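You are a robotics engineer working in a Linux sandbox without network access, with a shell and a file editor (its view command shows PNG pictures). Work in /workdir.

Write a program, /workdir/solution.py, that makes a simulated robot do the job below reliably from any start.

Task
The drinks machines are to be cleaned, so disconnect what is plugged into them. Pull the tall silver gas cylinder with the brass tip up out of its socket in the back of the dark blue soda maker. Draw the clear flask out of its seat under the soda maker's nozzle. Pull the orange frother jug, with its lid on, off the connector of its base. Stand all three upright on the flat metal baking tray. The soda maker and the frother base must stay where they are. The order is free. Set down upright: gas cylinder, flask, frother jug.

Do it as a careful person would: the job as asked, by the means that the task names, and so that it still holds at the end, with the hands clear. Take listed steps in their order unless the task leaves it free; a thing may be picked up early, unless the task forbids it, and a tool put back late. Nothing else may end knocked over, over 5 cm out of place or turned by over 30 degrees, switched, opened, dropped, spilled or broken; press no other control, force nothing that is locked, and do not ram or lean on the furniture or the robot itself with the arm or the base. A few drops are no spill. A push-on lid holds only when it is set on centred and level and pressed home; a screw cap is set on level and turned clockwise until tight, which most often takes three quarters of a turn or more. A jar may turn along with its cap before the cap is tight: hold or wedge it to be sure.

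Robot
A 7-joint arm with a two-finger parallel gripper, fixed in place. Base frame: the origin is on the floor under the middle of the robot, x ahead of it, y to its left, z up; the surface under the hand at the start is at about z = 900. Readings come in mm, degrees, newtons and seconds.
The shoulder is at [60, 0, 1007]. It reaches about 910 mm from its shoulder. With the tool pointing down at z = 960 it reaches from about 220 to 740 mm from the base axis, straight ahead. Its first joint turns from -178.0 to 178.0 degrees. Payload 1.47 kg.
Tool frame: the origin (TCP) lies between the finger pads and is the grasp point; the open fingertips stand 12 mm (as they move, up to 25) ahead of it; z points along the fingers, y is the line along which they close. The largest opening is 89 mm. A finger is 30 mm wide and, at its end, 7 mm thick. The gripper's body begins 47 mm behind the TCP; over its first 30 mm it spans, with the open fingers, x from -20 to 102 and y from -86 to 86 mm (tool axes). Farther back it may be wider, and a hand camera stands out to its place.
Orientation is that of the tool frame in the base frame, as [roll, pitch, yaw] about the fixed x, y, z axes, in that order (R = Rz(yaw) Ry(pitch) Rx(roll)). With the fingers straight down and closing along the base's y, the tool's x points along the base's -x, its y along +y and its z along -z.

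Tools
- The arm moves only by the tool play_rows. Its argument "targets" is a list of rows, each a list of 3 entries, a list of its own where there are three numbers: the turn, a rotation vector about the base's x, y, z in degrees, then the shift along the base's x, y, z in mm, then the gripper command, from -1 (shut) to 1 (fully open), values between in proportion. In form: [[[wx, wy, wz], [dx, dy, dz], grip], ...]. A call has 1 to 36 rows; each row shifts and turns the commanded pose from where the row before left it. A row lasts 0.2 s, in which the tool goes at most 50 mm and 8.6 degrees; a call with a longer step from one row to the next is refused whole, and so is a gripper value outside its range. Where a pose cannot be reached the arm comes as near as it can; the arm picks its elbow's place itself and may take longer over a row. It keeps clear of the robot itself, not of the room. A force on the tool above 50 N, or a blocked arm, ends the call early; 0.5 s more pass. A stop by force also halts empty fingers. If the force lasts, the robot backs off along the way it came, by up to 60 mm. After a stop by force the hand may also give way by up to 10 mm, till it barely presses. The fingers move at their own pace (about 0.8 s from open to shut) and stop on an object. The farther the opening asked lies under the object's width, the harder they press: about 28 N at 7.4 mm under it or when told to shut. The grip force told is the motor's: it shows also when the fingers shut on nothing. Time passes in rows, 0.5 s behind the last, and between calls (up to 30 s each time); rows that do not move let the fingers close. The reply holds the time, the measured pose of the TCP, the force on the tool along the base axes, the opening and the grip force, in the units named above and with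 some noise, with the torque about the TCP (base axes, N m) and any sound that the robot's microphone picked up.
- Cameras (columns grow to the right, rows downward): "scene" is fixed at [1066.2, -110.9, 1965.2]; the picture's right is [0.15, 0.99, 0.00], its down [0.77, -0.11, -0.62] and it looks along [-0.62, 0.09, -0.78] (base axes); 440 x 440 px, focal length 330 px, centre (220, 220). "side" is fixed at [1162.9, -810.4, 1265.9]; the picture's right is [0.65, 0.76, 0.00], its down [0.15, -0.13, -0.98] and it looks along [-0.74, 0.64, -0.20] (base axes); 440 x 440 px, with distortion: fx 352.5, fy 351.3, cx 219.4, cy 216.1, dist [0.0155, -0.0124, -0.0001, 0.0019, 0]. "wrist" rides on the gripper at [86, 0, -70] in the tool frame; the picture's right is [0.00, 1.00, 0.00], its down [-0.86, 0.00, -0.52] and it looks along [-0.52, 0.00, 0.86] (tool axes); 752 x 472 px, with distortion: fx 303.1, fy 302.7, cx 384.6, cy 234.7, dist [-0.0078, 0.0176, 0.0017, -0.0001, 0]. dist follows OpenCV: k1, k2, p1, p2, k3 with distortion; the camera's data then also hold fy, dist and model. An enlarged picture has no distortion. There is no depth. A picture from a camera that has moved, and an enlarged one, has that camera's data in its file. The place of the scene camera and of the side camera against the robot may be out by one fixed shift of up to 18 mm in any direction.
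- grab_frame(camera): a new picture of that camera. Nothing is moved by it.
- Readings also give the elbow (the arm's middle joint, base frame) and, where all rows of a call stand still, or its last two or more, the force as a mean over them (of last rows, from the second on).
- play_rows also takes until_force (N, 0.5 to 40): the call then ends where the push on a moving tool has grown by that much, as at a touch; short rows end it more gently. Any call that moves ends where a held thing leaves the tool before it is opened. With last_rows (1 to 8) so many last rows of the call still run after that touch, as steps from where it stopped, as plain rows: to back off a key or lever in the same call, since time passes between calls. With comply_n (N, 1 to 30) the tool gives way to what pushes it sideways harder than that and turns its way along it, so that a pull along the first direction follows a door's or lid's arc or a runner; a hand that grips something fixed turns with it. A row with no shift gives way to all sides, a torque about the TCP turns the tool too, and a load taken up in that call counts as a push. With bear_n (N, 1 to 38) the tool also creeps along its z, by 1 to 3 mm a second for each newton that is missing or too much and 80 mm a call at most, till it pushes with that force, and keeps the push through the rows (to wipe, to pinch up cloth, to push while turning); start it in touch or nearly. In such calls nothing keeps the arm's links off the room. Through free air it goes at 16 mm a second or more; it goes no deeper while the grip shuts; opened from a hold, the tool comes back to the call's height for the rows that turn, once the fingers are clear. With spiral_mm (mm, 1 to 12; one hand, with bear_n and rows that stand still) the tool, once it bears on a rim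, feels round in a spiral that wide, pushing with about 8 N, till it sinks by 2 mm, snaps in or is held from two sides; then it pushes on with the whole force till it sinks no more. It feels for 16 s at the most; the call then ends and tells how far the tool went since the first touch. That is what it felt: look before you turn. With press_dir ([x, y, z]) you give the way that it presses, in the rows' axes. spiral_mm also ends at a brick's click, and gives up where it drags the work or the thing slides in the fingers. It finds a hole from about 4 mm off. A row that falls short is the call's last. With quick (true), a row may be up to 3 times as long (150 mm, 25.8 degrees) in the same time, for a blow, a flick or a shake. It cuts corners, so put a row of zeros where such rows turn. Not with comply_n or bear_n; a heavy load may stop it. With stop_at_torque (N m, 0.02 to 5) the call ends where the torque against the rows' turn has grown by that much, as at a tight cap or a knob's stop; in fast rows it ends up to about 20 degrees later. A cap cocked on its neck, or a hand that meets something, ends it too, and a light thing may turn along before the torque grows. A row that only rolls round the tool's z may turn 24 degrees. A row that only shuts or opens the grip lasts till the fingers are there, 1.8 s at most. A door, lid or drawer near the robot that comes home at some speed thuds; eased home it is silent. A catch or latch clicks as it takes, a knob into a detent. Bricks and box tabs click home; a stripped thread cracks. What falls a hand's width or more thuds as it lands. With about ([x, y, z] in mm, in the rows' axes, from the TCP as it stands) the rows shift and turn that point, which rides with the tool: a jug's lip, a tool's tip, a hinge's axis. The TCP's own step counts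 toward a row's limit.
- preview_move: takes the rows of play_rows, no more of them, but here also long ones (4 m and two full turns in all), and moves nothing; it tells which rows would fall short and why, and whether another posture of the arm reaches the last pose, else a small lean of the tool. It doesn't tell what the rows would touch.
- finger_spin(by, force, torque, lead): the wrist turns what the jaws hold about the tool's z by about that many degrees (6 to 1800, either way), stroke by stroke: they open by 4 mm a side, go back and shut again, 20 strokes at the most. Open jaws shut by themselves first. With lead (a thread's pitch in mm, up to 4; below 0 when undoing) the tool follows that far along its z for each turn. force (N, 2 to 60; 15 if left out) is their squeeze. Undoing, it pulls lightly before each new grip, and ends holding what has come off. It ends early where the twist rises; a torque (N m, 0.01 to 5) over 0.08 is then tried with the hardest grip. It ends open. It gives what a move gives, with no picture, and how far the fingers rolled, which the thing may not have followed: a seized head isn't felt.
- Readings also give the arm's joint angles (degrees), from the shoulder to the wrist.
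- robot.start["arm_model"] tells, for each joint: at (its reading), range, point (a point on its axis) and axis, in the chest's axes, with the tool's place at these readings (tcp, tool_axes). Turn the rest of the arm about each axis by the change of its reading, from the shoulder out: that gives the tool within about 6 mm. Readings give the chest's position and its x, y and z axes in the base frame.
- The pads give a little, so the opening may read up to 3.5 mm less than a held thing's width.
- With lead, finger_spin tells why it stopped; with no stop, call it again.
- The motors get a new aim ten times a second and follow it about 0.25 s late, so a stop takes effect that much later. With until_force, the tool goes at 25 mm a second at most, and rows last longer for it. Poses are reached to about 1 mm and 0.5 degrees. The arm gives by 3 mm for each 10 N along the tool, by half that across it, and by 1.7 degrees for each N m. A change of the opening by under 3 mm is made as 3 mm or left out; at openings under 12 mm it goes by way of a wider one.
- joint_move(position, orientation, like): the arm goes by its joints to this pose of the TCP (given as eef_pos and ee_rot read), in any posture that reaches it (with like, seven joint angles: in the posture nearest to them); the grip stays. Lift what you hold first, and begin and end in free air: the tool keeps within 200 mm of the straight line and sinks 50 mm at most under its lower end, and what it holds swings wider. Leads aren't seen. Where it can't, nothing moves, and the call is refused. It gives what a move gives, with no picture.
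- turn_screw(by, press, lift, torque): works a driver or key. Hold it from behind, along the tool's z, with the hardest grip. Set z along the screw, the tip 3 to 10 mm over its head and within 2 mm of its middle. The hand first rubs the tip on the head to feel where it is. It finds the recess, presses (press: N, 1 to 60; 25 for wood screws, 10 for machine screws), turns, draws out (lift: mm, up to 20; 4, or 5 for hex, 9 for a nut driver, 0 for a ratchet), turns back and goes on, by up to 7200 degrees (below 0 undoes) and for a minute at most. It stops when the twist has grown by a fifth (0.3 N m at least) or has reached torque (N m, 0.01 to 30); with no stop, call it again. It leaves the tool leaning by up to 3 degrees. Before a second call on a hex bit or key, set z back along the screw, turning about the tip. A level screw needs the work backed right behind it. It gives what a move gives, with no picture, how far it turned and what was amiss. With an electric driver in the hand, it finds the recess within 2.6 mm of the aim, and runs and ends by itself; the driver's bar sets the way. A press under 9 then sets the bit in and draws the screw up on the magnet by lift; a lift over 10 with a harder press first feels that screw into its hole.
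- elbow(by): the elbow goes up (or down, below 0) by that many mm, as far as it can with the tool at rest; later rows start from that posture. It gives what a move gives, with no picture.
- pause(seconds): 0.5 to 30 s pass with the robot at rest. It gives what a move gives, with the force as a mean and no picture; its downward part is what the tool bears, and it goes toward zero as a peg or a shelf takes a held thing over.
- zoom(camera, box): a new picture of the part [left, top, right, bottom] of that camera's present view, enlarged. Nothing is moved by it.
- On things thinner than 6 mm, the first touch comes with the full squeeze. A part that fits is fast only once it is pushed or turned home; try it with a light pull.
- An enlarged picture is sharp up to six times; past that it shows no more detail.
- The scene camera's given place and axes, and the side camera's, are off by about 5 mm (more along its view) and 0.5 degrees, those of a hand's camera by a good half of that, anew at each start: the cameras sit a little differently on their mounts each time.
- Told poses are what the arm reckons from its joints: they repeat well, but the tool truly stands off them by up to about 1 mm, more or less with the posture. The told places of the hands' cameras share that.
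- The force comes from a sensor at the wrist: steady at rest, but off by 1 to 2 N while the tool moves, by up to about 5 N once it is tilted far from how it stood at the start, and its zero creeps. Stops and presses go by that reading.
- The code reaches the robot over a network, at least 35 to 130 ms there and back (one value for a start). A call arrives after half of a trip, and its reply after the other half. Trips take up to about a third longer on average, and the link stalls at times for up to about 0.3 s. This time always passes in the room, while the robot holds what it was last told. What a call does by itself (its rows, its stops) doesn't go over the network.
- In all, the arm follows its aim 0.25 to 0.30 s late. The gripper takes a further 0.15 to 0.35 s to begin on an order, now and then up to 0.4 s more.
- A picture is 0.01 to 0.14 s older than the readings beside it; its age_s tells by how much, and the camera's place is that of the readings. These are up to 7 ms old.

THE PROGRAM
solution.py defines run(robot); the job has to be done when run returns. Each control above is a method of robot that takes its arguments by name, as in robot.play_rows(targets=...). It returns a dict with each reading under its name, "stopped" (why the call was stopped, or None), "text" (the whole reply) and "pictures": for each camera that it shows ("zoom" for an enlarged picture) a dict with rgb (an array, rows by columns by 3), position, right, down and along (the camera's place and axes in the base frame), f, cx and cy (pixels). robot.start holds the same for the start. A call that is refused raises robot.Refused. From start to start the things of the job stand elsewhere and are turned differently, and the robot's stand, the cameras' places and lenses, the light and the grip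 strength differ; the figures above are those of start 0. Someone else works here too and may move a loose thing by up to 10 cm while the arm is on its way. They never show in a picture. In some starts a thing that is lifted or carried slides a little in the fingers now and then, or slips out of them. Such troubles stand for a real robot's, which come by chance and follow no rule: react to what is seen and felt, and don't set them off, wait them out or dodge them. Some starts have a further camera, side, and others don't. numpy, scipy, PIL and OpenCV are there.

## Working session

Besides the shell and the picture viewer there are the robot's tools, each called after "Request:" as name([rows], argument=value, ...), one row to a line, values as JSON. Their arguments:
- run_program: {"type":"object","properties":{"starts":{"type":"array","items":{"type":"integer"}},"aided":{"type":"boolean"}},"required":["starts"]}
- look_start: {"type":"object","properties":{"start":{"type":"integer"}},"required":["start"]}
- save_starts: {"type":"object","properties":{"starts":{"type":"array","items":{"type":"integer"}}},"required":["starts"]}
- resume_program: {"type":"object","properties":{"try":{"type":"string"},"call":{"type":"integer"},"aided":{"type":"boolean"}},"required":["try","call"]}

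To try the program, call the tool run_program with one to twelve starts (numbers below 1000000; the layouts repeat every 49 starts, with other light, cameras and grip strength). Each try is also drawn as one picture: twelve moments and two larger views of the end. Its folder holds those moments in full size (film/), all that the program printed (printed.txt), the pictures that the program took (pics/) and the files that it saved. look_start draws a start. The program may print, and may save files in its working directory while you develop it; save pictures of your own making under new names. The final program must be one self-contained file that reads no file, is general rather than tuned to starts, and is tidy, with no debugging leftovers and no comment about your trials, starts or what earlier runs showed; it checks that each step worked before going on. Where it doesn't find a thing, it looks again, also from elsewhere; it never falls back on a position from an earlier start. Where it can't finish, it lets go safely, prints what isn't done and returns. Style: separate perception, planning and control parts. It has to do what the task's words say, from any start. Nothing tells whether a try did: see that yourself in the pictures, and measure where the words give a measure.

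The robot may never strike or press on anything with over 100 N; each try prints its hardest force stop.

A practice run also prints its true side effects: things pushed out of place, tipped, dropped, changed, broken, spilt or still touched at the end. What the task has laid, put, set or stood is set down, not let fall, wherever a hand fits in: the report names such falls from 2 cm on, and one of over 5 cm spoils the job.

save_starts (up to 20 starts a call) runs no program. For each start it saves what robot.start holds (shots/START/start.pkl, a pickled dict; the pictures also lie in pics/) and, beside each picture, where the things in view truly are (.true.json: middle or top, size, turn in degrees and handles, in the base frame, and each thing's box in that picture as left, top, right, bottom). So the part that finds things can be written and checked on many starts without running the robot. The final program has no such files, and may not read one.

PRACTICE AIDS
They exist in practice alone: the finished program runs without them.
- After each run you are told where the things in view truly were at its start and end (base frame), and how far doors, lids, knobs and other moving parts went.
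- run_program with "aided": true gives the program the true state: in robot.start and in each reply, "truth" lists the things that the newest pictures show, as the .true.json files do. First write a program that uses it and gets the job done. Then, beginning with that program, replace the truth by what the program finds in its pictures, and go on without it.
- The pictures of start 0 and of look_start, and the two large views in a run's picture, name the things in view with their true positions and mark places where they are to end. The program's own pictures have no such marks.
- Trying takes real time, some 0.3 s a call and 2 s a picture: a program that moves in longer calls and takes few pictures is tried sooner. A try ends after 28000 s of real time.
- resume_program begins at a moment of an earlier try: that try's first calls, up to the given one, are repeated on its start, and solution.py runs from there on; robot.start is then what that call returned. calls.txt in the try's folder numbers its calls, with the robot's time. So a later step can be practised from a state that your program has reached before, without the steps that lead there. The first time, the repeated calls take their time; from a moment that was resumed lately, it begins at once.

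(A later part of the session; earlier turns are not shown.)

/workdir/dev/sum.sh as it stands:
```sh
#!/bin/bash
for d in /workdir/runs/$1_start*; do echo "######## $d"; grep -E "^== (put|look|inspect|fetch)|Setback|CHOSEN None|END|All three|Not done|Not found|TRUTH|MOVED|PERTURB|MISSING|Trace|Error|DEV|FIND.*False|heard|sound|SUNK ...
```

Request:
run_program(starts=[148,149,151,153,154,155,157,158,160,162,163,164], aided=true)

```text
start 148: the program ran to its end; ended at 330 s after 146 calls; force stops 0; side effects: none; picture: runs/043_start148/film.png
truly, at the start (base frame, mm): gas cylinder middle [380.0, 232.0, 1073.0], turned -12.0 degrees; baking tray middle [520.0, -458.0, 909.0], turned -90.0 degrees; soda flask middle [355.0, 112.0, 1028.0], turned -12.0 degrees; frother jug middle [510.0, 472.0, 987.0], turned 90.0 degrees; soda maker middle [366.0, 165.0, 1075.0], turned -12.0 degrees; milk frother base middle [527.0, 450.0, 915.0], turned 90.0 degrees; citrus press ram middle [500.0, -170.0, 1209.0], slid to -0.0 (shut 0.0, open 85.0); lever citrus press middle [485.0, -170.0, 1095.0], turned 90.0 degrees; citrus press lever middle [422.0, -121.0, 1428.0], turned to -0.0 degrees (shut 0.0, open 105.0); gas key middle [355.0, 112.0, 1228.0], slid to -0.0 (shut 0.0, open 3.0); soda maker head middle [356.0, 115.0, 1197.0], slid to 0.4 (shut 0.0, open 30.0)
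truly, at the end (base frame, mm): gas cylinder middle [450.0, -426.0, 1056.0], turned 58.0 degrees; baking tray middle [520.0, -458.0, 909.0], turned -90.0 degrees; soda flask middle [553.0, -366.0, 1011.0], turned -91.0 degrees; frother jug middle [494.0, -551.0, 966.0], turned 100.0 degrees; soda maker middle [366.0, 165.0, 1075.0], turned -12.0 degrees; milk frother base middle [527.0, 450.0, 915.0], turned 90.0 degrees; citrus press ram middle [500.0, -170.0, 1209.0], slid to -0.0 (shut 0.0, open 85.0); lever citrus press middle [485.0, -170.0, 1095.0], turned 90.0 degrees; citrus press lever middle [422.0, -121.0, 1428.0], turned to -0.0 degrees (shut 0.0, open 105.0); frother lid middle [498.0, -572.0, 1037.0], turned 100.0 degrees
truly, parts that move: citrus press ram slides from 0 (shut) to 85 (open) mm: -0 at the start, -0 to -0 on the way, -0 at the end; citrus press lever turns from 0 (shut) to 105 (open) degrees: -0 at the start, -0 to -0 on the way, -0 at the end; gas key slides from 0 (shut) to 3 (open) mm: -0 at the start, -0 to -0 on the way, -0 at the end; soda maker head slides from 0 (shut) to 30 (open) mm: 0.4 at the start, 0.3 to 0.4 on the way, 0.3 at the end; egg boiler switch turns from -8 (shut) to 8 (open) degrees: -8 at the start, -8 to -8 on the way, -8 at the end; frother key slides from 0 (shut) to 3 (open) mm: -0 at the start, -0 to -0 on the way, -0 at the end; cutlery top drawer slides from 0 (shut) to 414 (open) mm: 0 at the start, 0 to 0 on the way, 0 at the end

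start 149: the program ran to its end; ended at 315 s after 149 calls; force stops 0; side effects: none; picture: runs/043_start149/film.png
truly, at the start (base frame, mm): gas cylinder middle [335.0, 67.0, 1073.0], turned 89.0 degrees; baking tray middle [520.0, -458.0, 909.0], turned -90.0 degrees; soda flask middle [458.0, 66.0, 1028.0], turned 89.0 degrees; frother jug middle [510.0, 472.0, 987.0], turned 90.0 degrees; soda maker middle [404.0, 67.0, 1075.0], turned 89.0 degrees; milk frother base middle [527.0, 450.0, 915.0], turned 90.0 degrees; gas key middle [458.0, 66.0, 1228.0], slid to -0.0 (shut 0.0, open 3.0); soda maker head middle [455.0, 66.0, 1197.0], slid to 0.3 (shut 0.0, open 30.0); citrus press lever middle [422.0, -121.0, 1428.0], turned to -0.0 degrees (shut 0.0, open 105.0); citrus press ram middle [500.0, -170.0, 1209.0], slid to -0.0 (shut 0.0, open 85.0); lever citrus press middle [485.0, -170.0, 1095.0], turned 90.0 degrees
truly, at the end (base frame, mm): gas cylinder middle [457.0, -328.0, 1057.0], turned 111.0 degrees; baking tray middle [519.0, -458.0, 909.0], turned -90.0 degrees; soda flask middle [529.0, -430.0, 1011.0], turned 175.0 degrees; frother jug middle [506.0, -553.0, 966.0], turned 60.0 degrees; soda maker middle [404.0, 67.0, 1075.0], turned 89.0 degrees; milk frother base middle [527.0, 450.0, 915.0], turned 90.0 degrees; frother lid middle [495.0, -572.0, 1037.0], turned 60.0 degrees; lever citrus press middle [485.0, -170.0, 1095.0], turned 90.0 degrees; citrus press ram middle [500.0, -170.0, 1209.0], slid to -0.0 (shut 0.0, open 85.0); dinner fork middle [460.0, -707.0, 901.0], turned -89.0 degrees; citrus press lever middle [422.0, -121.0, 1428.0], turned to -0.0 degrees (shut 0.0, open 105.0); juice glass middle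 [690.0, -240.0, 945.0], turned 180.0 degrees
truly, parts that move: gas key slides from 0 (shut) to 3 (open) mm: -0 at the start, -0 to -0 on the way, -0 at the end; soda maker head slides from 0 (shut) to 30 (open) mm: 0.3 at the start, 0.2 to 0.3 on the way, 0.2 at the end; citrus press lever turns from 0 (shut) to 105 (open) degrees: -0 at the start, -0 to -0 on the way, -0 at the end; citrus press ram slides from 0 (shut) to 85 (open) mm: -0 at the start, -0 to -0 on the way, -0 at the end; frother key slides from 0 (shut) to 3 (open) mm: -0 at the start, -0 to -0 on the way, -0 at the end; egg boiler switch turns from -8 (shut) to 8 (open) degrees: -8 at the start, -8 to -8 on the way, -8 at the end; spinner basket turns from 0 (shut) to 360 (open) degrees: 0 at the start, 0 to 0 on the way, 0 at the end; spinner crank turns from 0 (shut) to 360 (open) degrees: 0 at the start, 0 to 0 on the way, 0 at the end

start 151: the program ran to its end; ended at 378 s after 167 calls; force stops 0; side effects: none; picture: runs/043_start151/film.png
truly, at the start (base frame, mm): gas cylinder middle [640.0, 326.0, 1073.0], turned -77.0 degrees; baking tray middle [570.0, -408.0, 909.0], turned -90.0 degrees; soda flask middle [521.0, 298.0, 1028.0], turned -77.0 degrees; frother jug middle [560.0, 522.0, 987.0], turned 90.0 degrees; soda maker middle [573.0, 310.0, 1075.0], turned -77.0 degrees; milk frother base middle [577.0, 500.0, 915.0], turned 90.0 degrees; gas key middle [521.0, 298.0, 1228.0], slid to -0.0 (shut 0.0, open 3.0); soda maker head middle [524.0, 298.0, 1197.0], slid to 0.4 (shut 0.0, open 30.0); citrus press lever middle [472.0, -71.0, 1428.0], turned to -0.0 degrees (shut 0.0, open 105.0); citrus press ram middle [550.0, -120.0, 1209.0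], slid to -0.0 (shut 0.0, open 85.0); lever citrus press middle [535.0, -120.0, 1095.0], turned 90.0 degrees; lettuce heart leaf middle [640.0, 85.0, 911.0], turned 90.0 degrees; salad plate middle [670.0, 85.0, 910.0], turned 90.0 degrees
truly, at the end (base frame, mm): gas cylinder middle [498.0, -282.0, 1057.0], turned -132.0 degrees; baking tray middle [570.0, -408.0, 909.0], turned -90.0 degrees; soda flask middle [570.0, -348.0, 1011.0], turned -110.0 degrees; frother jug middle [553.0, -503.0, 966.0], turned 62.0 degrees; soda maker middle [573.0, 310.0, 1075.0], turned -77.0 degrees; milk frother base middle [577.0, 500.0, 915.0], turned 90.0 degrees; frother lid middle [542.0, -523.0, 1037.0], turned 62.0 degrees; dinner fork middle [510.0, -657.0, 901.0], turned -89.0 degrees; citrus press ram middle [550.0, -120.0, 1209.0], slid to -0.0 (shut 0.0, open 85.0); lever citrus press middle [535.0, -120.0, 1095.0], turned 90.0 degrees
truly, parts that move: gas key slides from 0 (shut) to 3 (open) mm: -0 at the start, -0 to -0 on the way, -0 at the end; soda maker head slides from 0 (shut) to 30 (open) mm: 0.4 at the start, 0.2 to 0.4 on the way, 0.2 at the end; citrus press lever turns from 0 (shut) to 105 (open) degrees: -0 at the start, -0 to -0 on the way, -0 at the end; citrus press ram slides from 0 (shut) to 85 (open) mm: -0 at the start, -0 to -0 on the way, -0 at the end; frother key slides from 0 (shut) to 3 (open) mm: -0 at the start, -0 to -0 on the way, -0 at the end; egg boiler switch turns from -8 (shut) to 8 (open) degrees: -8 at the start, -8 to -8 on the way, -8 at the end; spinner basket turns from 0 (shut) to 360 (open) degrees: 0 at the start, 0 to 0 on the way, 0 at the end; spinner crank turns from 0 (shut) to 360 (open) degrees: 0 at the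 start, 0 to 0 on the way, 0 at the end

start 153: the simulator could not run this start; take another

start 154: the program ran to its end; ended at 360 s after 146 calls; force stops 0; side effects: none; picture: runs/043_start154/film.png
truly, at the start (base frame, mm): gas cylinder middle [331.0, 331.0, 1073.0], turned -4.0 degrees; baking tray middle [470.0, -408.0, 909.0], turned -90.0 degrees; soda flask middle [322.0, 208.0, 1028.0], turned -4.0 degrees; frother jug middle [460.0, 522.0, 987.0], turned 90.0 degrees; soda maker middle [326.0, 262.0, 1075.0], turned -4.0 degrees; milk frother base middle [477.0, 500.0, 915.0], turned 90.0 degrees; gas key middle [322.0, 208.0, 1228.0], slid to -0.0 (shut 0.0, open 3.0); soda maker head middle [323.0, 211.0, 1197.0], slid to 0.4 (shut 0.0, open 30.0); citrus press ram middle [450.0, -120.0, 1209.0], slid to -0.0 (shut 0.0, open 85.0); lever citrus press middle [435.0, -120.0, 1095.0], turned 90.0 degrees; citrus press lever middle [372.0, -71.0, 1428.0], turned to -0.0 degrees (shut 0.0, open 105.0); lettuce heart leaf middle [540.0, 85.0, 911.0], turned 90.0 degrees; salad plate middle [570.0, 85.0, 910.0], turned 90.0 degrees; lettuce heart leaf middle [600.0, 85.0, 912.0], turned 90.0 degrees; juice glass middle [630.0, -80.0, 945.0], turned 180.0 degrees
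truly, at the end (base frame, mm): gas cylinder middle [402.0, -277.0, 1056.0], turned 75.0 degrees; baking tray middle [470.0, -408.0, 909.0], turned -90.0 degrees; soda flask middle [470.0, -346.0, 1011.0], turned -74.0 degrees; frother jug middle [448.0, -502.0, 966.0], turned 79.0 degrees; soda maker middle [326.0, 262.0, 1075.0], turned -4.0 degrees; milk frother base middle [477.0, 500.0, 915.0], turned 90.0 degrees; frother lid middle [443.0, -523.0, 1037.0], turned 79.0 degrees; lever citrus press middle [435.0, -120.0, 1095.0], turned 90.0 degrees; dinner fork middle [410.0, -657.0, 901.0], turned -89.0 degrees; citrus press ram middle [450.0, -120.0, 1209.0], slid to -0.0 (shut 0.0, open 85.0)
truly, parts that move: gas key slides from 0 (shut) to 3 (open) mm: -0 at the start, -0 to -0 on the way, -0 at the end; soda maker head slides from 0 (shut) to 30 (open) mm: 0.4 at the start, 0.3 to 0.4 on the way, 0.3 at the end; citrus press ram slides from 0 (shut) to 85 (open) mm: -0 at the start, -0 to -0 on the way, -0 at the end; citrus press lever turns from 0 (shut) to 105 (open) degrees: -0 at the start, -0 to -0 on the way, -0 at the end; frother key slides from 0 (shut) to 3 (open) mm: -0 at the start, -0 to -0 on the way, -0 at the end; egg boiler switch turns from -8 (shut) to 8 (open) degrees: -8 at the start, -8 to -8 on the way, -8 at the end; spinner crank turns from 0 (shut) to 360 (open) degrees: 0 at the start, 0 to 0 on the way, 0 at the end; cutlery top drawer slides from 0 (shut) to 414 (open) mm: 0 at the start, 0 to 0 on the way, 0 at the end

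start 155: the program ran to its end; ended at 352 s after 144 calls; force stops 0; side effects: none; picture: runs/043_start155/film.png
truly, at the start (base frame, mm): gas cylinder middle [457.0, 262.0, 1073.0], turned 88.0 degrees; baking tray middle [520.0, -408.0, 909.0], turned -90.0 degrees; soda flask middle [580.0, 258.0, 1028.0], turned 88.0 degrees; frother jug middle [510.0, 522.0, 987.0], turned 90.0 degrees; soda maker middle [526.0, 260.0, 1075.0], turned 88.0 degrees; milk frother base middle [527.0, 500.0, 915.0], turned 90.0 degrees; citrus press ram middle [500.0, -120.0, 1209.0], slid to -0.0 (shut 0.0, open 85.0); lever citrus press middle [485.0, -120.0, 1095.0], turned 90.0 degrees; citrus press lever middle [422.0, -71.0, 1428.0], turned to -0.0 degrees (shut 0.0, open 105.0); juice glass middle [690.0, -190.0, 945.0], turned 180.0 degrees; juice glass middle [680.0, -80.0, 945.0], turned 180.0 degrees
truly, at the end (base frame, mm): gas cylinder middle [451.0, -276.0, 1056.0], turned 119.0 degrees; baking tray middle [520.0, -408.0, 909.0], turned -90.0 degrees; soda flask middle [522.0, -344.0, 1011.0], turned -42.0 degrees; frother jug middle [490.0, -500.0, 966.0], turned 110.0 degrees; soda maker middle [526.0, 260.0, 1075.0], turned 88.0 degrees; milk frother base middle [527.0, 500.0, 915.0], turned 90.0 degrees; frother lid middle [497.0, -522.0, 1037.0], turned 110.0 degrees; dinner fork middle [460.0, -657.0, 901.0], turned -89.0 degrees; citrus press ram middle [500.0, -120.0, 1209.0], slid to -0.0 (shut 0.0, open 85.0); lever citrus press middle [485.0, -120.0, 1095.0], turned 90.0 degrees
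truly, parts that move: citrus press ram slides from 0 (shut) to 85 (open) mm: -0 at the start, -0 to -0 on the way, -0 at the end; citrus press lever turns from 0 (shut) to 105 (open) degrees: -0 at the start, -0 to -0 on the way, -0 at the end; gas key slides from 0 (shut) to 3 (open) mm: -0 at the start, -0 to -0 on the way, -0 at the end; soda maker head slides from 0 (shut) to 30 (open) mm: 0.4 at the start, 0.3 to 0.4 on the way, 0.3 at the end; frother key slides from 0 (shut) to 3 (open) mm: -0 at the start, -0 to -0 on the way, -0 at the end; egg boiler switch turns from -8 (shut) to 8 (open) degrees: -8 at the start, -8 to -8 on the way, -8 at the end; spinner crank turns from 0 (shut) to 360 (open) degrees: 0 at the start, 0 to 0 on the way, 0 at the end; spinner basket turns from 0 (shut) to 360 (open) degrees: 0 at the start, 0 to 0 on the way, 0 at the end

start 157: the program ran to its end; ended at 325 s after 140 calls; force stops 0; side effects: none; picture: runs/043_start157/film.png
truly, at the start (base frame, mm): gas cylinder middle [500.0, 376.0, 1073.0], turned 64.0 degrees; baking tray middle [570.0, -358.0, 909.0], turned -90.0 degrees; soda flask middle [611.0, 323.0, 1028.0], turned 64.0 degrees; frother jug middle [560.0, 572.0, 987.0], turned 90.0 degrees; soda maker middle [562.0, 346.0, 1075.0], turned 64.0 degrees; milk frother base middle [577.0, 550.0, 915.0], turned 90.0 degrees; gas key middle [611.0, 323.0, 1228.0], slid to -0.0 (shut 0.0, open 3.0); soda maker head middle [608.0, 324.0, 1197.0], slid to 0.4 (shut 0.0, open 30.0); citrus press lever middle [472.0, -21.0, 1428.0], turned to -0.0 degrees (shut 0.0, open 105.0); citrus press ram middle [550.0, -70.0, 1209.0], slid to -0.0 (shut 0.0, open 85.0); lever citrus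 press middle [535.0, -70.0, 1095.0], turned 90.0 degrees
truly, at the end (base frame, mm): gas cylinder middle [498.0, -232.0, 1056.0], turned 45.0 degrees; baking tray middle [570.0, -358.0, 909.0], turned -90.0 degrees; soda flask middle [569.0, -327.0, 1011.0], turned -55.0 degrees; frother jug middle [530.0, -456.0, 966.0], turned 130.0 degrees; soda maker middle [562.0, 346.0, 1075.0], turned 64.0 degrees; milk frother base middle [577.0, 550.0, 915.0], turned 90.0 degrees; frother lid middle [544.0, -474.0, 1037.0], turned 130.0 degrees; citrus press ram middle [550.0, -70.0, 1209.0], slid to -0.0 (shut 0.0, open 85.0); lever citrus press middle [535.0, -70.0, 1095.0], turned 90.0 degrees; citrus press lever middle [472.0, -21.0, 1428.0], turned to -0.0 degrees (shut 0.0, open 105.0); dinner fork middle [510.0, -607.0, 901.0], turned -89.0 degrees
truly, parts that move: gas key slides from 0 (shut) to 3 (open) mm: -0 at the start, -0 to -0 on the way, -0 at the end; soda maker head slides from 0 (shut) to 30 (open) mm: 0.4 at the start, 0.2 to 0.4 on the way, 0.2 at the end; citrus press lever turns from 0 (shut) to 105 (open) degrees: -0 at the start, -0 to -0 on the way, -0 at the end; citrus press ram slides from 0 (shut) to 85 (open) mm: -0 at the start, -0 to -0 on the way, -0 at the end; cutlery top drawer slides from 0 (shut) to 414 (open) mm: 0 at the start, 0 to 0 on the way, 0 at the end; frother key slides from 0 (shut) to 3 (open) mm: -0 at the start, -0 to -0 on the way, -0 at the end; egg boiler switch turns from -8 (shut) to 8 (open) degrees: -8 at the start, -8 to -8 on the way, -8 at the end; spinner basket turns from 0 (shut) to 360 (open) degrees: 0 at the start, 0 to 0 on the way, 0 at the end

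start 158: the program ran to its end; ended at 364 s after 152 calls; force stops 0; side effects: none; picture: runs/043_start158/film.png
truly, at the start (base frame, mm): gas cylinder middle [367.0, 315.0, 1073.0], turned 80.0 degrees; baking tray middle [470.0, -408.0, 909.0], turned -90.0 degrees; soda flask middle [488.0, 294.0, 1028.0], turned 80.0 degrees; frother jug middle [460.0, 522.0, 987.0], turned 90.0 degrees; soda maker middle [435.0, 303.0, 1075.0], turned 80.0 degrees; milk frother base middle [477.0, 500.0, 915.0], turned 90.0 degrees; citrus press ram middle [450.0, -120.0, 1209.0], slid to -0.0 (shut 0.0, open 85.0); lever citrus press middle [435.0, -120.0, 1095.0], turned 90.0 degrees; citrus press lever middle [372.0, -71.0, 1428.0], turned to -0.0 degrees (shut 0.0, open 105.0); juice glass middle [640.0, -190.0, 945.0], turned 180.0 degrees
truly, at the end (base frame, mm): gas cylinder middle [400.0, -278.0, 1056.0], turned 110.0 degrees; baking tray middle [469.0, -408.0, 909.0], turned -90.0 degrees; soda flask middle [469.0, -347.0, 1011.0], turned -21.0 degrees; frother jug middle [454.0, -504.0, 966.0], turned 59.0 degrees; soda maker middle [435.0, 303.0, 1075.0], turned 80.0 degrees; milk frother base middle [477.0, 500.0, 915.0], turned 90.0 degrees; frother lid middle [442.0, -523.0, 1037.0], turned 59.0 degrees; citrus press ram middle [450.0, -120.0, 1209.0], slid to -0.0 (shut 0.0, open 85.0); lever citrus press middle [435.0, -120.0, 1095.0], turned 90.0 degrees; dinner fork middle [410.0, -657.0, 901.0], turned -89.0 degrees; citrus press lever middle [372.0, -71.0, 1428.0], turned to -0.0 degrees (shut 0.0, open 105.0); juice glass middle [640.0, -190.0, 945.0], turned 180.0 degrees
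truly, parts that move: citrus press ram slides from 0 (shut) to 85 (open) mm: -0 at the start, -0 to -0 on the way, -0 at the end; citrus press lever turns from 0 (shut) to 105 (open) degrees: -0 at the start, -0 to -0 on the way, -0 at the end; gas key slides from 0 (shut) to 3 (open) mm: -0 at the start, -0 to -0 on the way, -0 at the end; soda maker head slides from 0 (shut) to 30 (open) mm: 0.4 at the start, 0.3 to 0.4 on the way, 0.3 at the end; egg boiler switch turns from -8 (shut) to 8 (open) degrees: -8 at the start, -8 to -8 on the way, -8 at the end; frother key slides from 0 (shut) to 3 (open) mm: -0 at the start, -0 to -0 on the way, -0 at the end; cutlery top drawer slides from 0 (shut) to 414 (open) mm: 0 at the start, 0 to 0 on the way, 0 at the end; spinner basket turns from 0 (shut) to 360 (open) degrees: 0 at the start, 0 to 0 on the way, 0 at the end

start 160: the program ran to its end; ended at 271 s after 101 calls; force stops 0; side effects: none; picture: runs/043_start160/film.png
truly, at the start (base frame, mm): gas cylinder middle [459.0, 330.0, 1073.0], turned 59.0 degrees; baking tray middle [470.0, -408.0, 909.0], turned -90.0 degrees; soda flask middle [565.0, 268.0, 1028.0], turned 59.0 degrees; frother jug middle [460.0, 522.0, 987.0], turned 90.0 degrees; soda maker middle [518.0, 295.0, 1075.0], turned 59.0 degrees; milk frother base middle [477.0, 500.0, 915.0], turned 90.0 degrees; citrus press ram middle [450.0, -120.0, 1209.0], slid to -0.0 (shut 0.0, open 85.0); soda maker head middle [562.0, 269.0, 1197.0], slid to 0.4 (shut 0.0, open 30.0); gas key middle [565.0, 268.0, 1228.0], slid to -0.0 (shut 0.0, open 3.0); lever citrus press middle [435.0, -120.0, 1095.0], turned 90.0 degrees; citrus press lever middle [372.0, -71.0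, 1428.0], turned to -0.0 degrees (shut 0.0, open 105.0); lettuce heart leaf middle [540.0, 85.0, 911.0], turned 90.0 degrees; salad plate middle [570.0, 85.0, 910.0], turned 90.0 degrees; lettuce heart leaf middle [600.0, 85.0, 912.0], turned 90.0 degrees; juice glass middle [630.0, -80.0, 945.0], turned 180.0 degrees; frother lid middle [460.0, 500.0, 1057.0], turned 90.0 degrees
truly, at the end (base frame, mm): gas cylinder middle [402.0, -315.0, 1056.0], turned 123.0 degrees; baking tray middle [470.0, -408.0, 909.0], turned -90.0 degrees; soda flask middle [517.0, -378.0, 1011.0], turned -32.0 degrees; frother jug middle [460.0, 522.0, 987.0], turned 90.0 degrees; soda maker middle [518.0, 295.0, 1075.0], turned 59.0 degrees; milk frother base middle [477.0, 500.0, 915.0], turned 90.0 degrees; dinner fork middle [410.0, -657.0, 901.0], turned -89.0 degrees; citrus press ram middle [450.0, -120.0, 1209.0], slid to -0.0 (shut 0.0, open 85.0); lever citrus press middle [435.0, -120.0, 1095.0], turned 90.0 degrees
truly, parts that move: citrus press ram slides from 0 (shut) to 85 (open) mm: -0 at the start, -0 to -0 on the way, -0 at the end; soda maker head slides from 0 (shut) to 30 (open) mm: 0.4 at the start, 0.3 to 0.4 on the way, 0.3 at the end; gas key slides from 0 (shut) to 3 (open) mm: -0 at the start, -0 to -0 on the way, -0 at the end; citrus press lever turns from 0 (shut) to 105 (open) degrees: -0 at the start, -0 to -0 on the way, -0 at the end; frother key slides from 0 (shut) to 3 (open) mm: -0 at the start, -0 to -0 on the way, -0 at the end; spinner crank turns from 0 (shut) to 360 (open) degrees: 0 at the start, 0 to 0 on the way, 0 at the end; spinner basket turns from 0 (shut) to 360 (open) degrees: 0 at the start, 0 to 0 on the way, 0 at the end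; mill crank turns from 0 (shut) to 360 (open) degrees: -0 at the start, -0 to -0 on the way, -0 at the end

start 162: the program ran to its end; ended at 386 s after 157 calls; force stops 0; side effects: none; picture: runs/043_start162/film.png
truly, at the start (base frame, mm): gas cylinder middle [398.0, 176.0, 1073.0], turned -168.0 degrees; baking tray middle [470.0, -358.0, 909.0], turned -90.0 degrees; soda flask middle [372.0, 297.0, 1028.0], turned -168.0 degrees; frother jug middle [460.0, 572.0, 987.0], turned 90.0 degrees; soda maker middle [383.0, 244.0, 1075.0], turned -168.0 degrees; milk frother base middle [477.0, 550.0, 915.0], turned 90.0 degrees; citrus press ram middle [450.0, -70.0, 1209.0], slid to -0.0 (shut 0.0, open 85.0); citrus press lever middle [372.0, -21.0, 1428.0], turned to -0.0 degrees (shut 0.0, open 105.0); lever citrus press middle [435.0, -70.0, 1095.0], turned 90.0 degrees; gas key middle [372.0, 297.0, 1228.0], slid to -0.0 (shut 0.0, open 3.0); soda maker head middle [372.0, 294.0, 1197.0], slid to 0.4 (shut 0.0, open 30.0); lettuce heart leaf middle [540.0, 135.0, 911.0], turned 90.0 degrees; salad plate middle [570.0, 135.0, 910.0], turned 90.0 degrees; juice glass middle [630.0, -30.0, 945.0], turned 180.0 degrees
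truly, at the end (base frame, mm): gas cylinder middle [401.0, -261.0, 1057.0], turned -173.0 degrees; baking tray middle [470.0, -358.0, 909.0], turned -90.0 degrees; soda flask middle [511.0, -336.0, 1011.0], turned 173.0 degrees; frother jug middle [459.0, -457.0, 966.0], turned 34.0 degrees; soda maker middle [383.0, 244.0, 1075.0], turned -168.0 degrees; milk frother base middle [477.0, 550.0, 915.0], turned 90.0 degrees; frother lid middle [440.0, -470.0, 1037.0], turned 43.0 degrees; dinner fork middle [410.0, -607.0, 901.0], turned -89.0 degrees; lever citrus press middle [435.0, -70.0, 1095.0], turned 90.0 degrees; citrus press ram middle [450.0, -70.0, 1209.0], slid to -0.0 (shut 0.0, open 85.0); dinner plate middle [450.0, -750.0, 910.0], turned 180.0 degrees; juice glass middle [640.0, -140.0, 945.0], turned 180.0 degrees
truly, parts that move: citrus press ram slides from 0 (shut) to 85 (open) mm: -0 at the start, -0 to -0 on the way, -0 at the end; citrus press lever turns from 0 (shut) to 105 (open) degrees: -0 at the start, -0 to -0 on the way, -0 at the end; gas key slides from 0 (shut) to 3 (open) mm: -0 at the start, -0 to -0 on the way, -0 at the end; soda maker head slides from 0 (shut) to 30 (open) mm: 0.4 at the start, 0.3 to 0.4 on the way, 0.3 at the end; mill crank turns from 0 (shut) to 360 (open) degrees: -0 at the start, -0 to -0 on the way, -0 at the end; spinner basket turns from 0 (shut) to 360 (open) degrees: 0 at the start, 0 to 0 on the way, 0 at the end; frother key slides from 0 (shut) to 3 (open) mm: -0 at the start, -0 to -0 on the way, -0 at the end; egg boiler switch turns from -8 (shut) to 8 (open) degrees: -8 at the start, -8 to -8 on the way, -8 at the end

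start 163: the program ran to its end; ended at 309 s after 140 calls; force stops 0; side effects: none; picture: runs/043_start163/film.png
truly, at the start (base frame, mm): gas cylinder middle [445.0, 169.0, 1073.0], turned -165.0 degrees; baking tray middle [520.0, -408.0, 909.0], turned -90.0 degrees; soda flask middle [412.0, 288.0, 1028.0], turned -165.0 degrees; frother jug middle [510.0, 522.0, 987.0], turned 90.0 degrees; soda maker middle [426.0, 236.0, 1075.0], turned -165.0 degrees; milk frother base middle [527.0, 500.0, 915.0], turned 90.0 degrees; gas key middle [412.0, 288.0, 1228.0], slid to -0.0 (shut 0.0, open 3.0); soda maker head middle [413.0, 285.0, 1197.0], slid to 0.4 (shut 0.0, open 30.0); citrus press lever middle [422.0, -71.0, 1428.0], turned to -0.0 degrees (shut 0.0, open 105.0); citrus press ram middle [500.0, -120.0, 1209.0], slid to -0.0 (shut 0.0, open 85.0); frother lid middle [510.0, 500.0, 1057.0], turned 90.0 degrees; lever citrus press middle [485.0, -120.0, 1095.0], turned 90.0 degrees; lettuce heart leaf middle [590.0, 85.0, 911.0], turned 90.0 degrees
truly, at the end (base frame, mm): gas cylinder middle [449.0, -277.0, 1056.0], turned 106.0 degrees; baking tray middle [520.0, -408.0, 909.0], turned -90.0 degrees; soda flask middle [521.0, -343.0, 1011.0], turned 180.0 degrees; frother jug middle [486.0, -500.0, 966.0], turned 104.0 degrees; soda maker middle [426.0, 236.0, 1075.0], turned -165.0 degrees; milk frother base middle [527.0, 500.0, 915.0], turned 90.0 degrees; frother lid middle [492.0, -521.0, 1037.0], turned 108.0 degrees; lever citrus press middle [485.0, -120.0, 1095.0], turned 90.0 degrees; citrus press ram middle [500.0, -120.0, 1209.0], slid to -0.0 (shut 0.0, open 85.0); dinner fork middle [460.0, -657.0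, 901.0], turned -89.0 degrees; citrus press lever middle [422.0, -71.0, 1428.0], turned to -0.0 degrees (shut 0.0, open 105.0)
truly, parts that move: gas key slides from 0 (shut) to 3 (open) mm: -0 at the start, -0 to -0 on the way, -0 at the end; soda maker head slides from 0 (shut) to 30 (open) mm: 0.4 at the start, 0.2 to 0.4 on the way, 0.2 at the end; citrus press lever turns from 0 (shut) to 105 (open) degrees: -0 at the start, -0 to -0 on the way, -0 at the end; citrus press ram slides from 0 (shut) to 85 (open) mm: -0 at the start, -0 to -0 on the way, -0 at the end; egg boiler switch turns from -8 (shut) to 8 (open) degrees: -8 at the start, -8 to -8 on the way, -8 at the end; frother key slides from 0 (shut) to 3 (open) mm: -0 at the start, -0 to -0 on the way, -0 at the end; cutlery top drawer slides from 0 (shut) to 414 (open) mm: 0 at the start, 0 to 0 on the way, 0 at the end

start 164: the program ran to its end; ended at 426 s after 159 calls; force stops 0; side effects: none; picture: runs/043_start164/film.png
truly, at the start (base frame, mm): gas cylinder middle [369.0, 303.0, 1073.0], turned 75.0 degrees; baking tray middle [470.0, -408.0, 909.0], turned -90.0 degrees; soda flask middle [487.0, 271.0, 1028.0], turned 75.0 degrees; frother jug middle [460.0, 522.0, 987.0], turned 90.0 degrees; soda maker middle [435.0, 285.0, 1075.0], turned 75.0 degrees; milk frother base middle [477.0, 500.0, 915.0], turned 90.0 degrees; citrus press ram middle [450.0, -120.0, 1209.0], slid to -0.0 (shut 0.0, open 85.0); lever citrus press middle [435.0, -120.0, 1095.0], turned 90.0 degrees; citrus press lever middle [372.0, -71.0, 1428.0], turned to -0.0 degrees (shut 0.0, open 105.0); juice glass middle [640.0, -190.0, 945.0], turned 180.0 degrees; juice glass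 middle [630.0, -80.0, 945.0], turned 180.0 degrees
truly, at the end (base frame, mm): gas cylinder middle [407.0, -275.0, 1057.0], turned 147.0 degrees; baking tray middle [469.0, -408.0, 909.0], turned -90.0 degrees; soda flask middle [472.0, -378.0, 1011.0], turned -41.0 degrees; frother jug middle [445.0, -517.0, 966.0], turned 164.0 degrees; soda maker middle [435.0, 285.0, 1075.0], turned 75.0 degrees; milk frother base middle [477.0, 500.0, 915.0], turned 90.0 degrees; frother lid middle [466.0, -523.0, 1037.0], turned 165.0 degrees; citrus press ram middle [450.0, -120.0, 1209.0], slid to -0.0 (shut 0.0, open 85.0); lever citrus press middle [435.0, -120.0, 1095.0], turned 90.0 degrees; dinner fork middle [410.0, -657.0, 901.0], turned -89.0 degrees; citrus press lever middle [372.0, -71.0, 1428.0], turned to -0.0 degrees (shut 0.0, open 105.0)
truly, parts that move: citrus press ram slides from 0 (shut) to 85 (open) mm: -0 at the start, -0 to -0 on the way, -0 at the end; citrus press lever turns from 0 (shut) to 105 (open) degrees: -0 at the start, -0 to -0 on the way, -0 at the end; gas key slides from 0 (shut) to 3 (open) mm: -0 at the start, -0 to -0 on the way, -0 at the end; soda maker head slides from 0 (shut) to 30 (open) mm: 0.4 at the start, 0.3 to 0.4 on the way, 0.3 at the end; frother key slides from 0 (shut) to 3 (open) mm: -0 at the start, -0 to -0 on the way, -0 at the end; egg boiler switch turns from -8 (shut) to 8 (open) degrees: -8 at the start, -8 to -8 on the way, -8 at the end; spinner crank turns from 0 (shut) to 360 (open) degrees: 0 at the start, 0 to 0 on the way, 0 at the end; spinner basket turns from 0 (shut) to 360 (open) degrees: 0 at the start, 0 to 0 on the way, 0 at the end
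```

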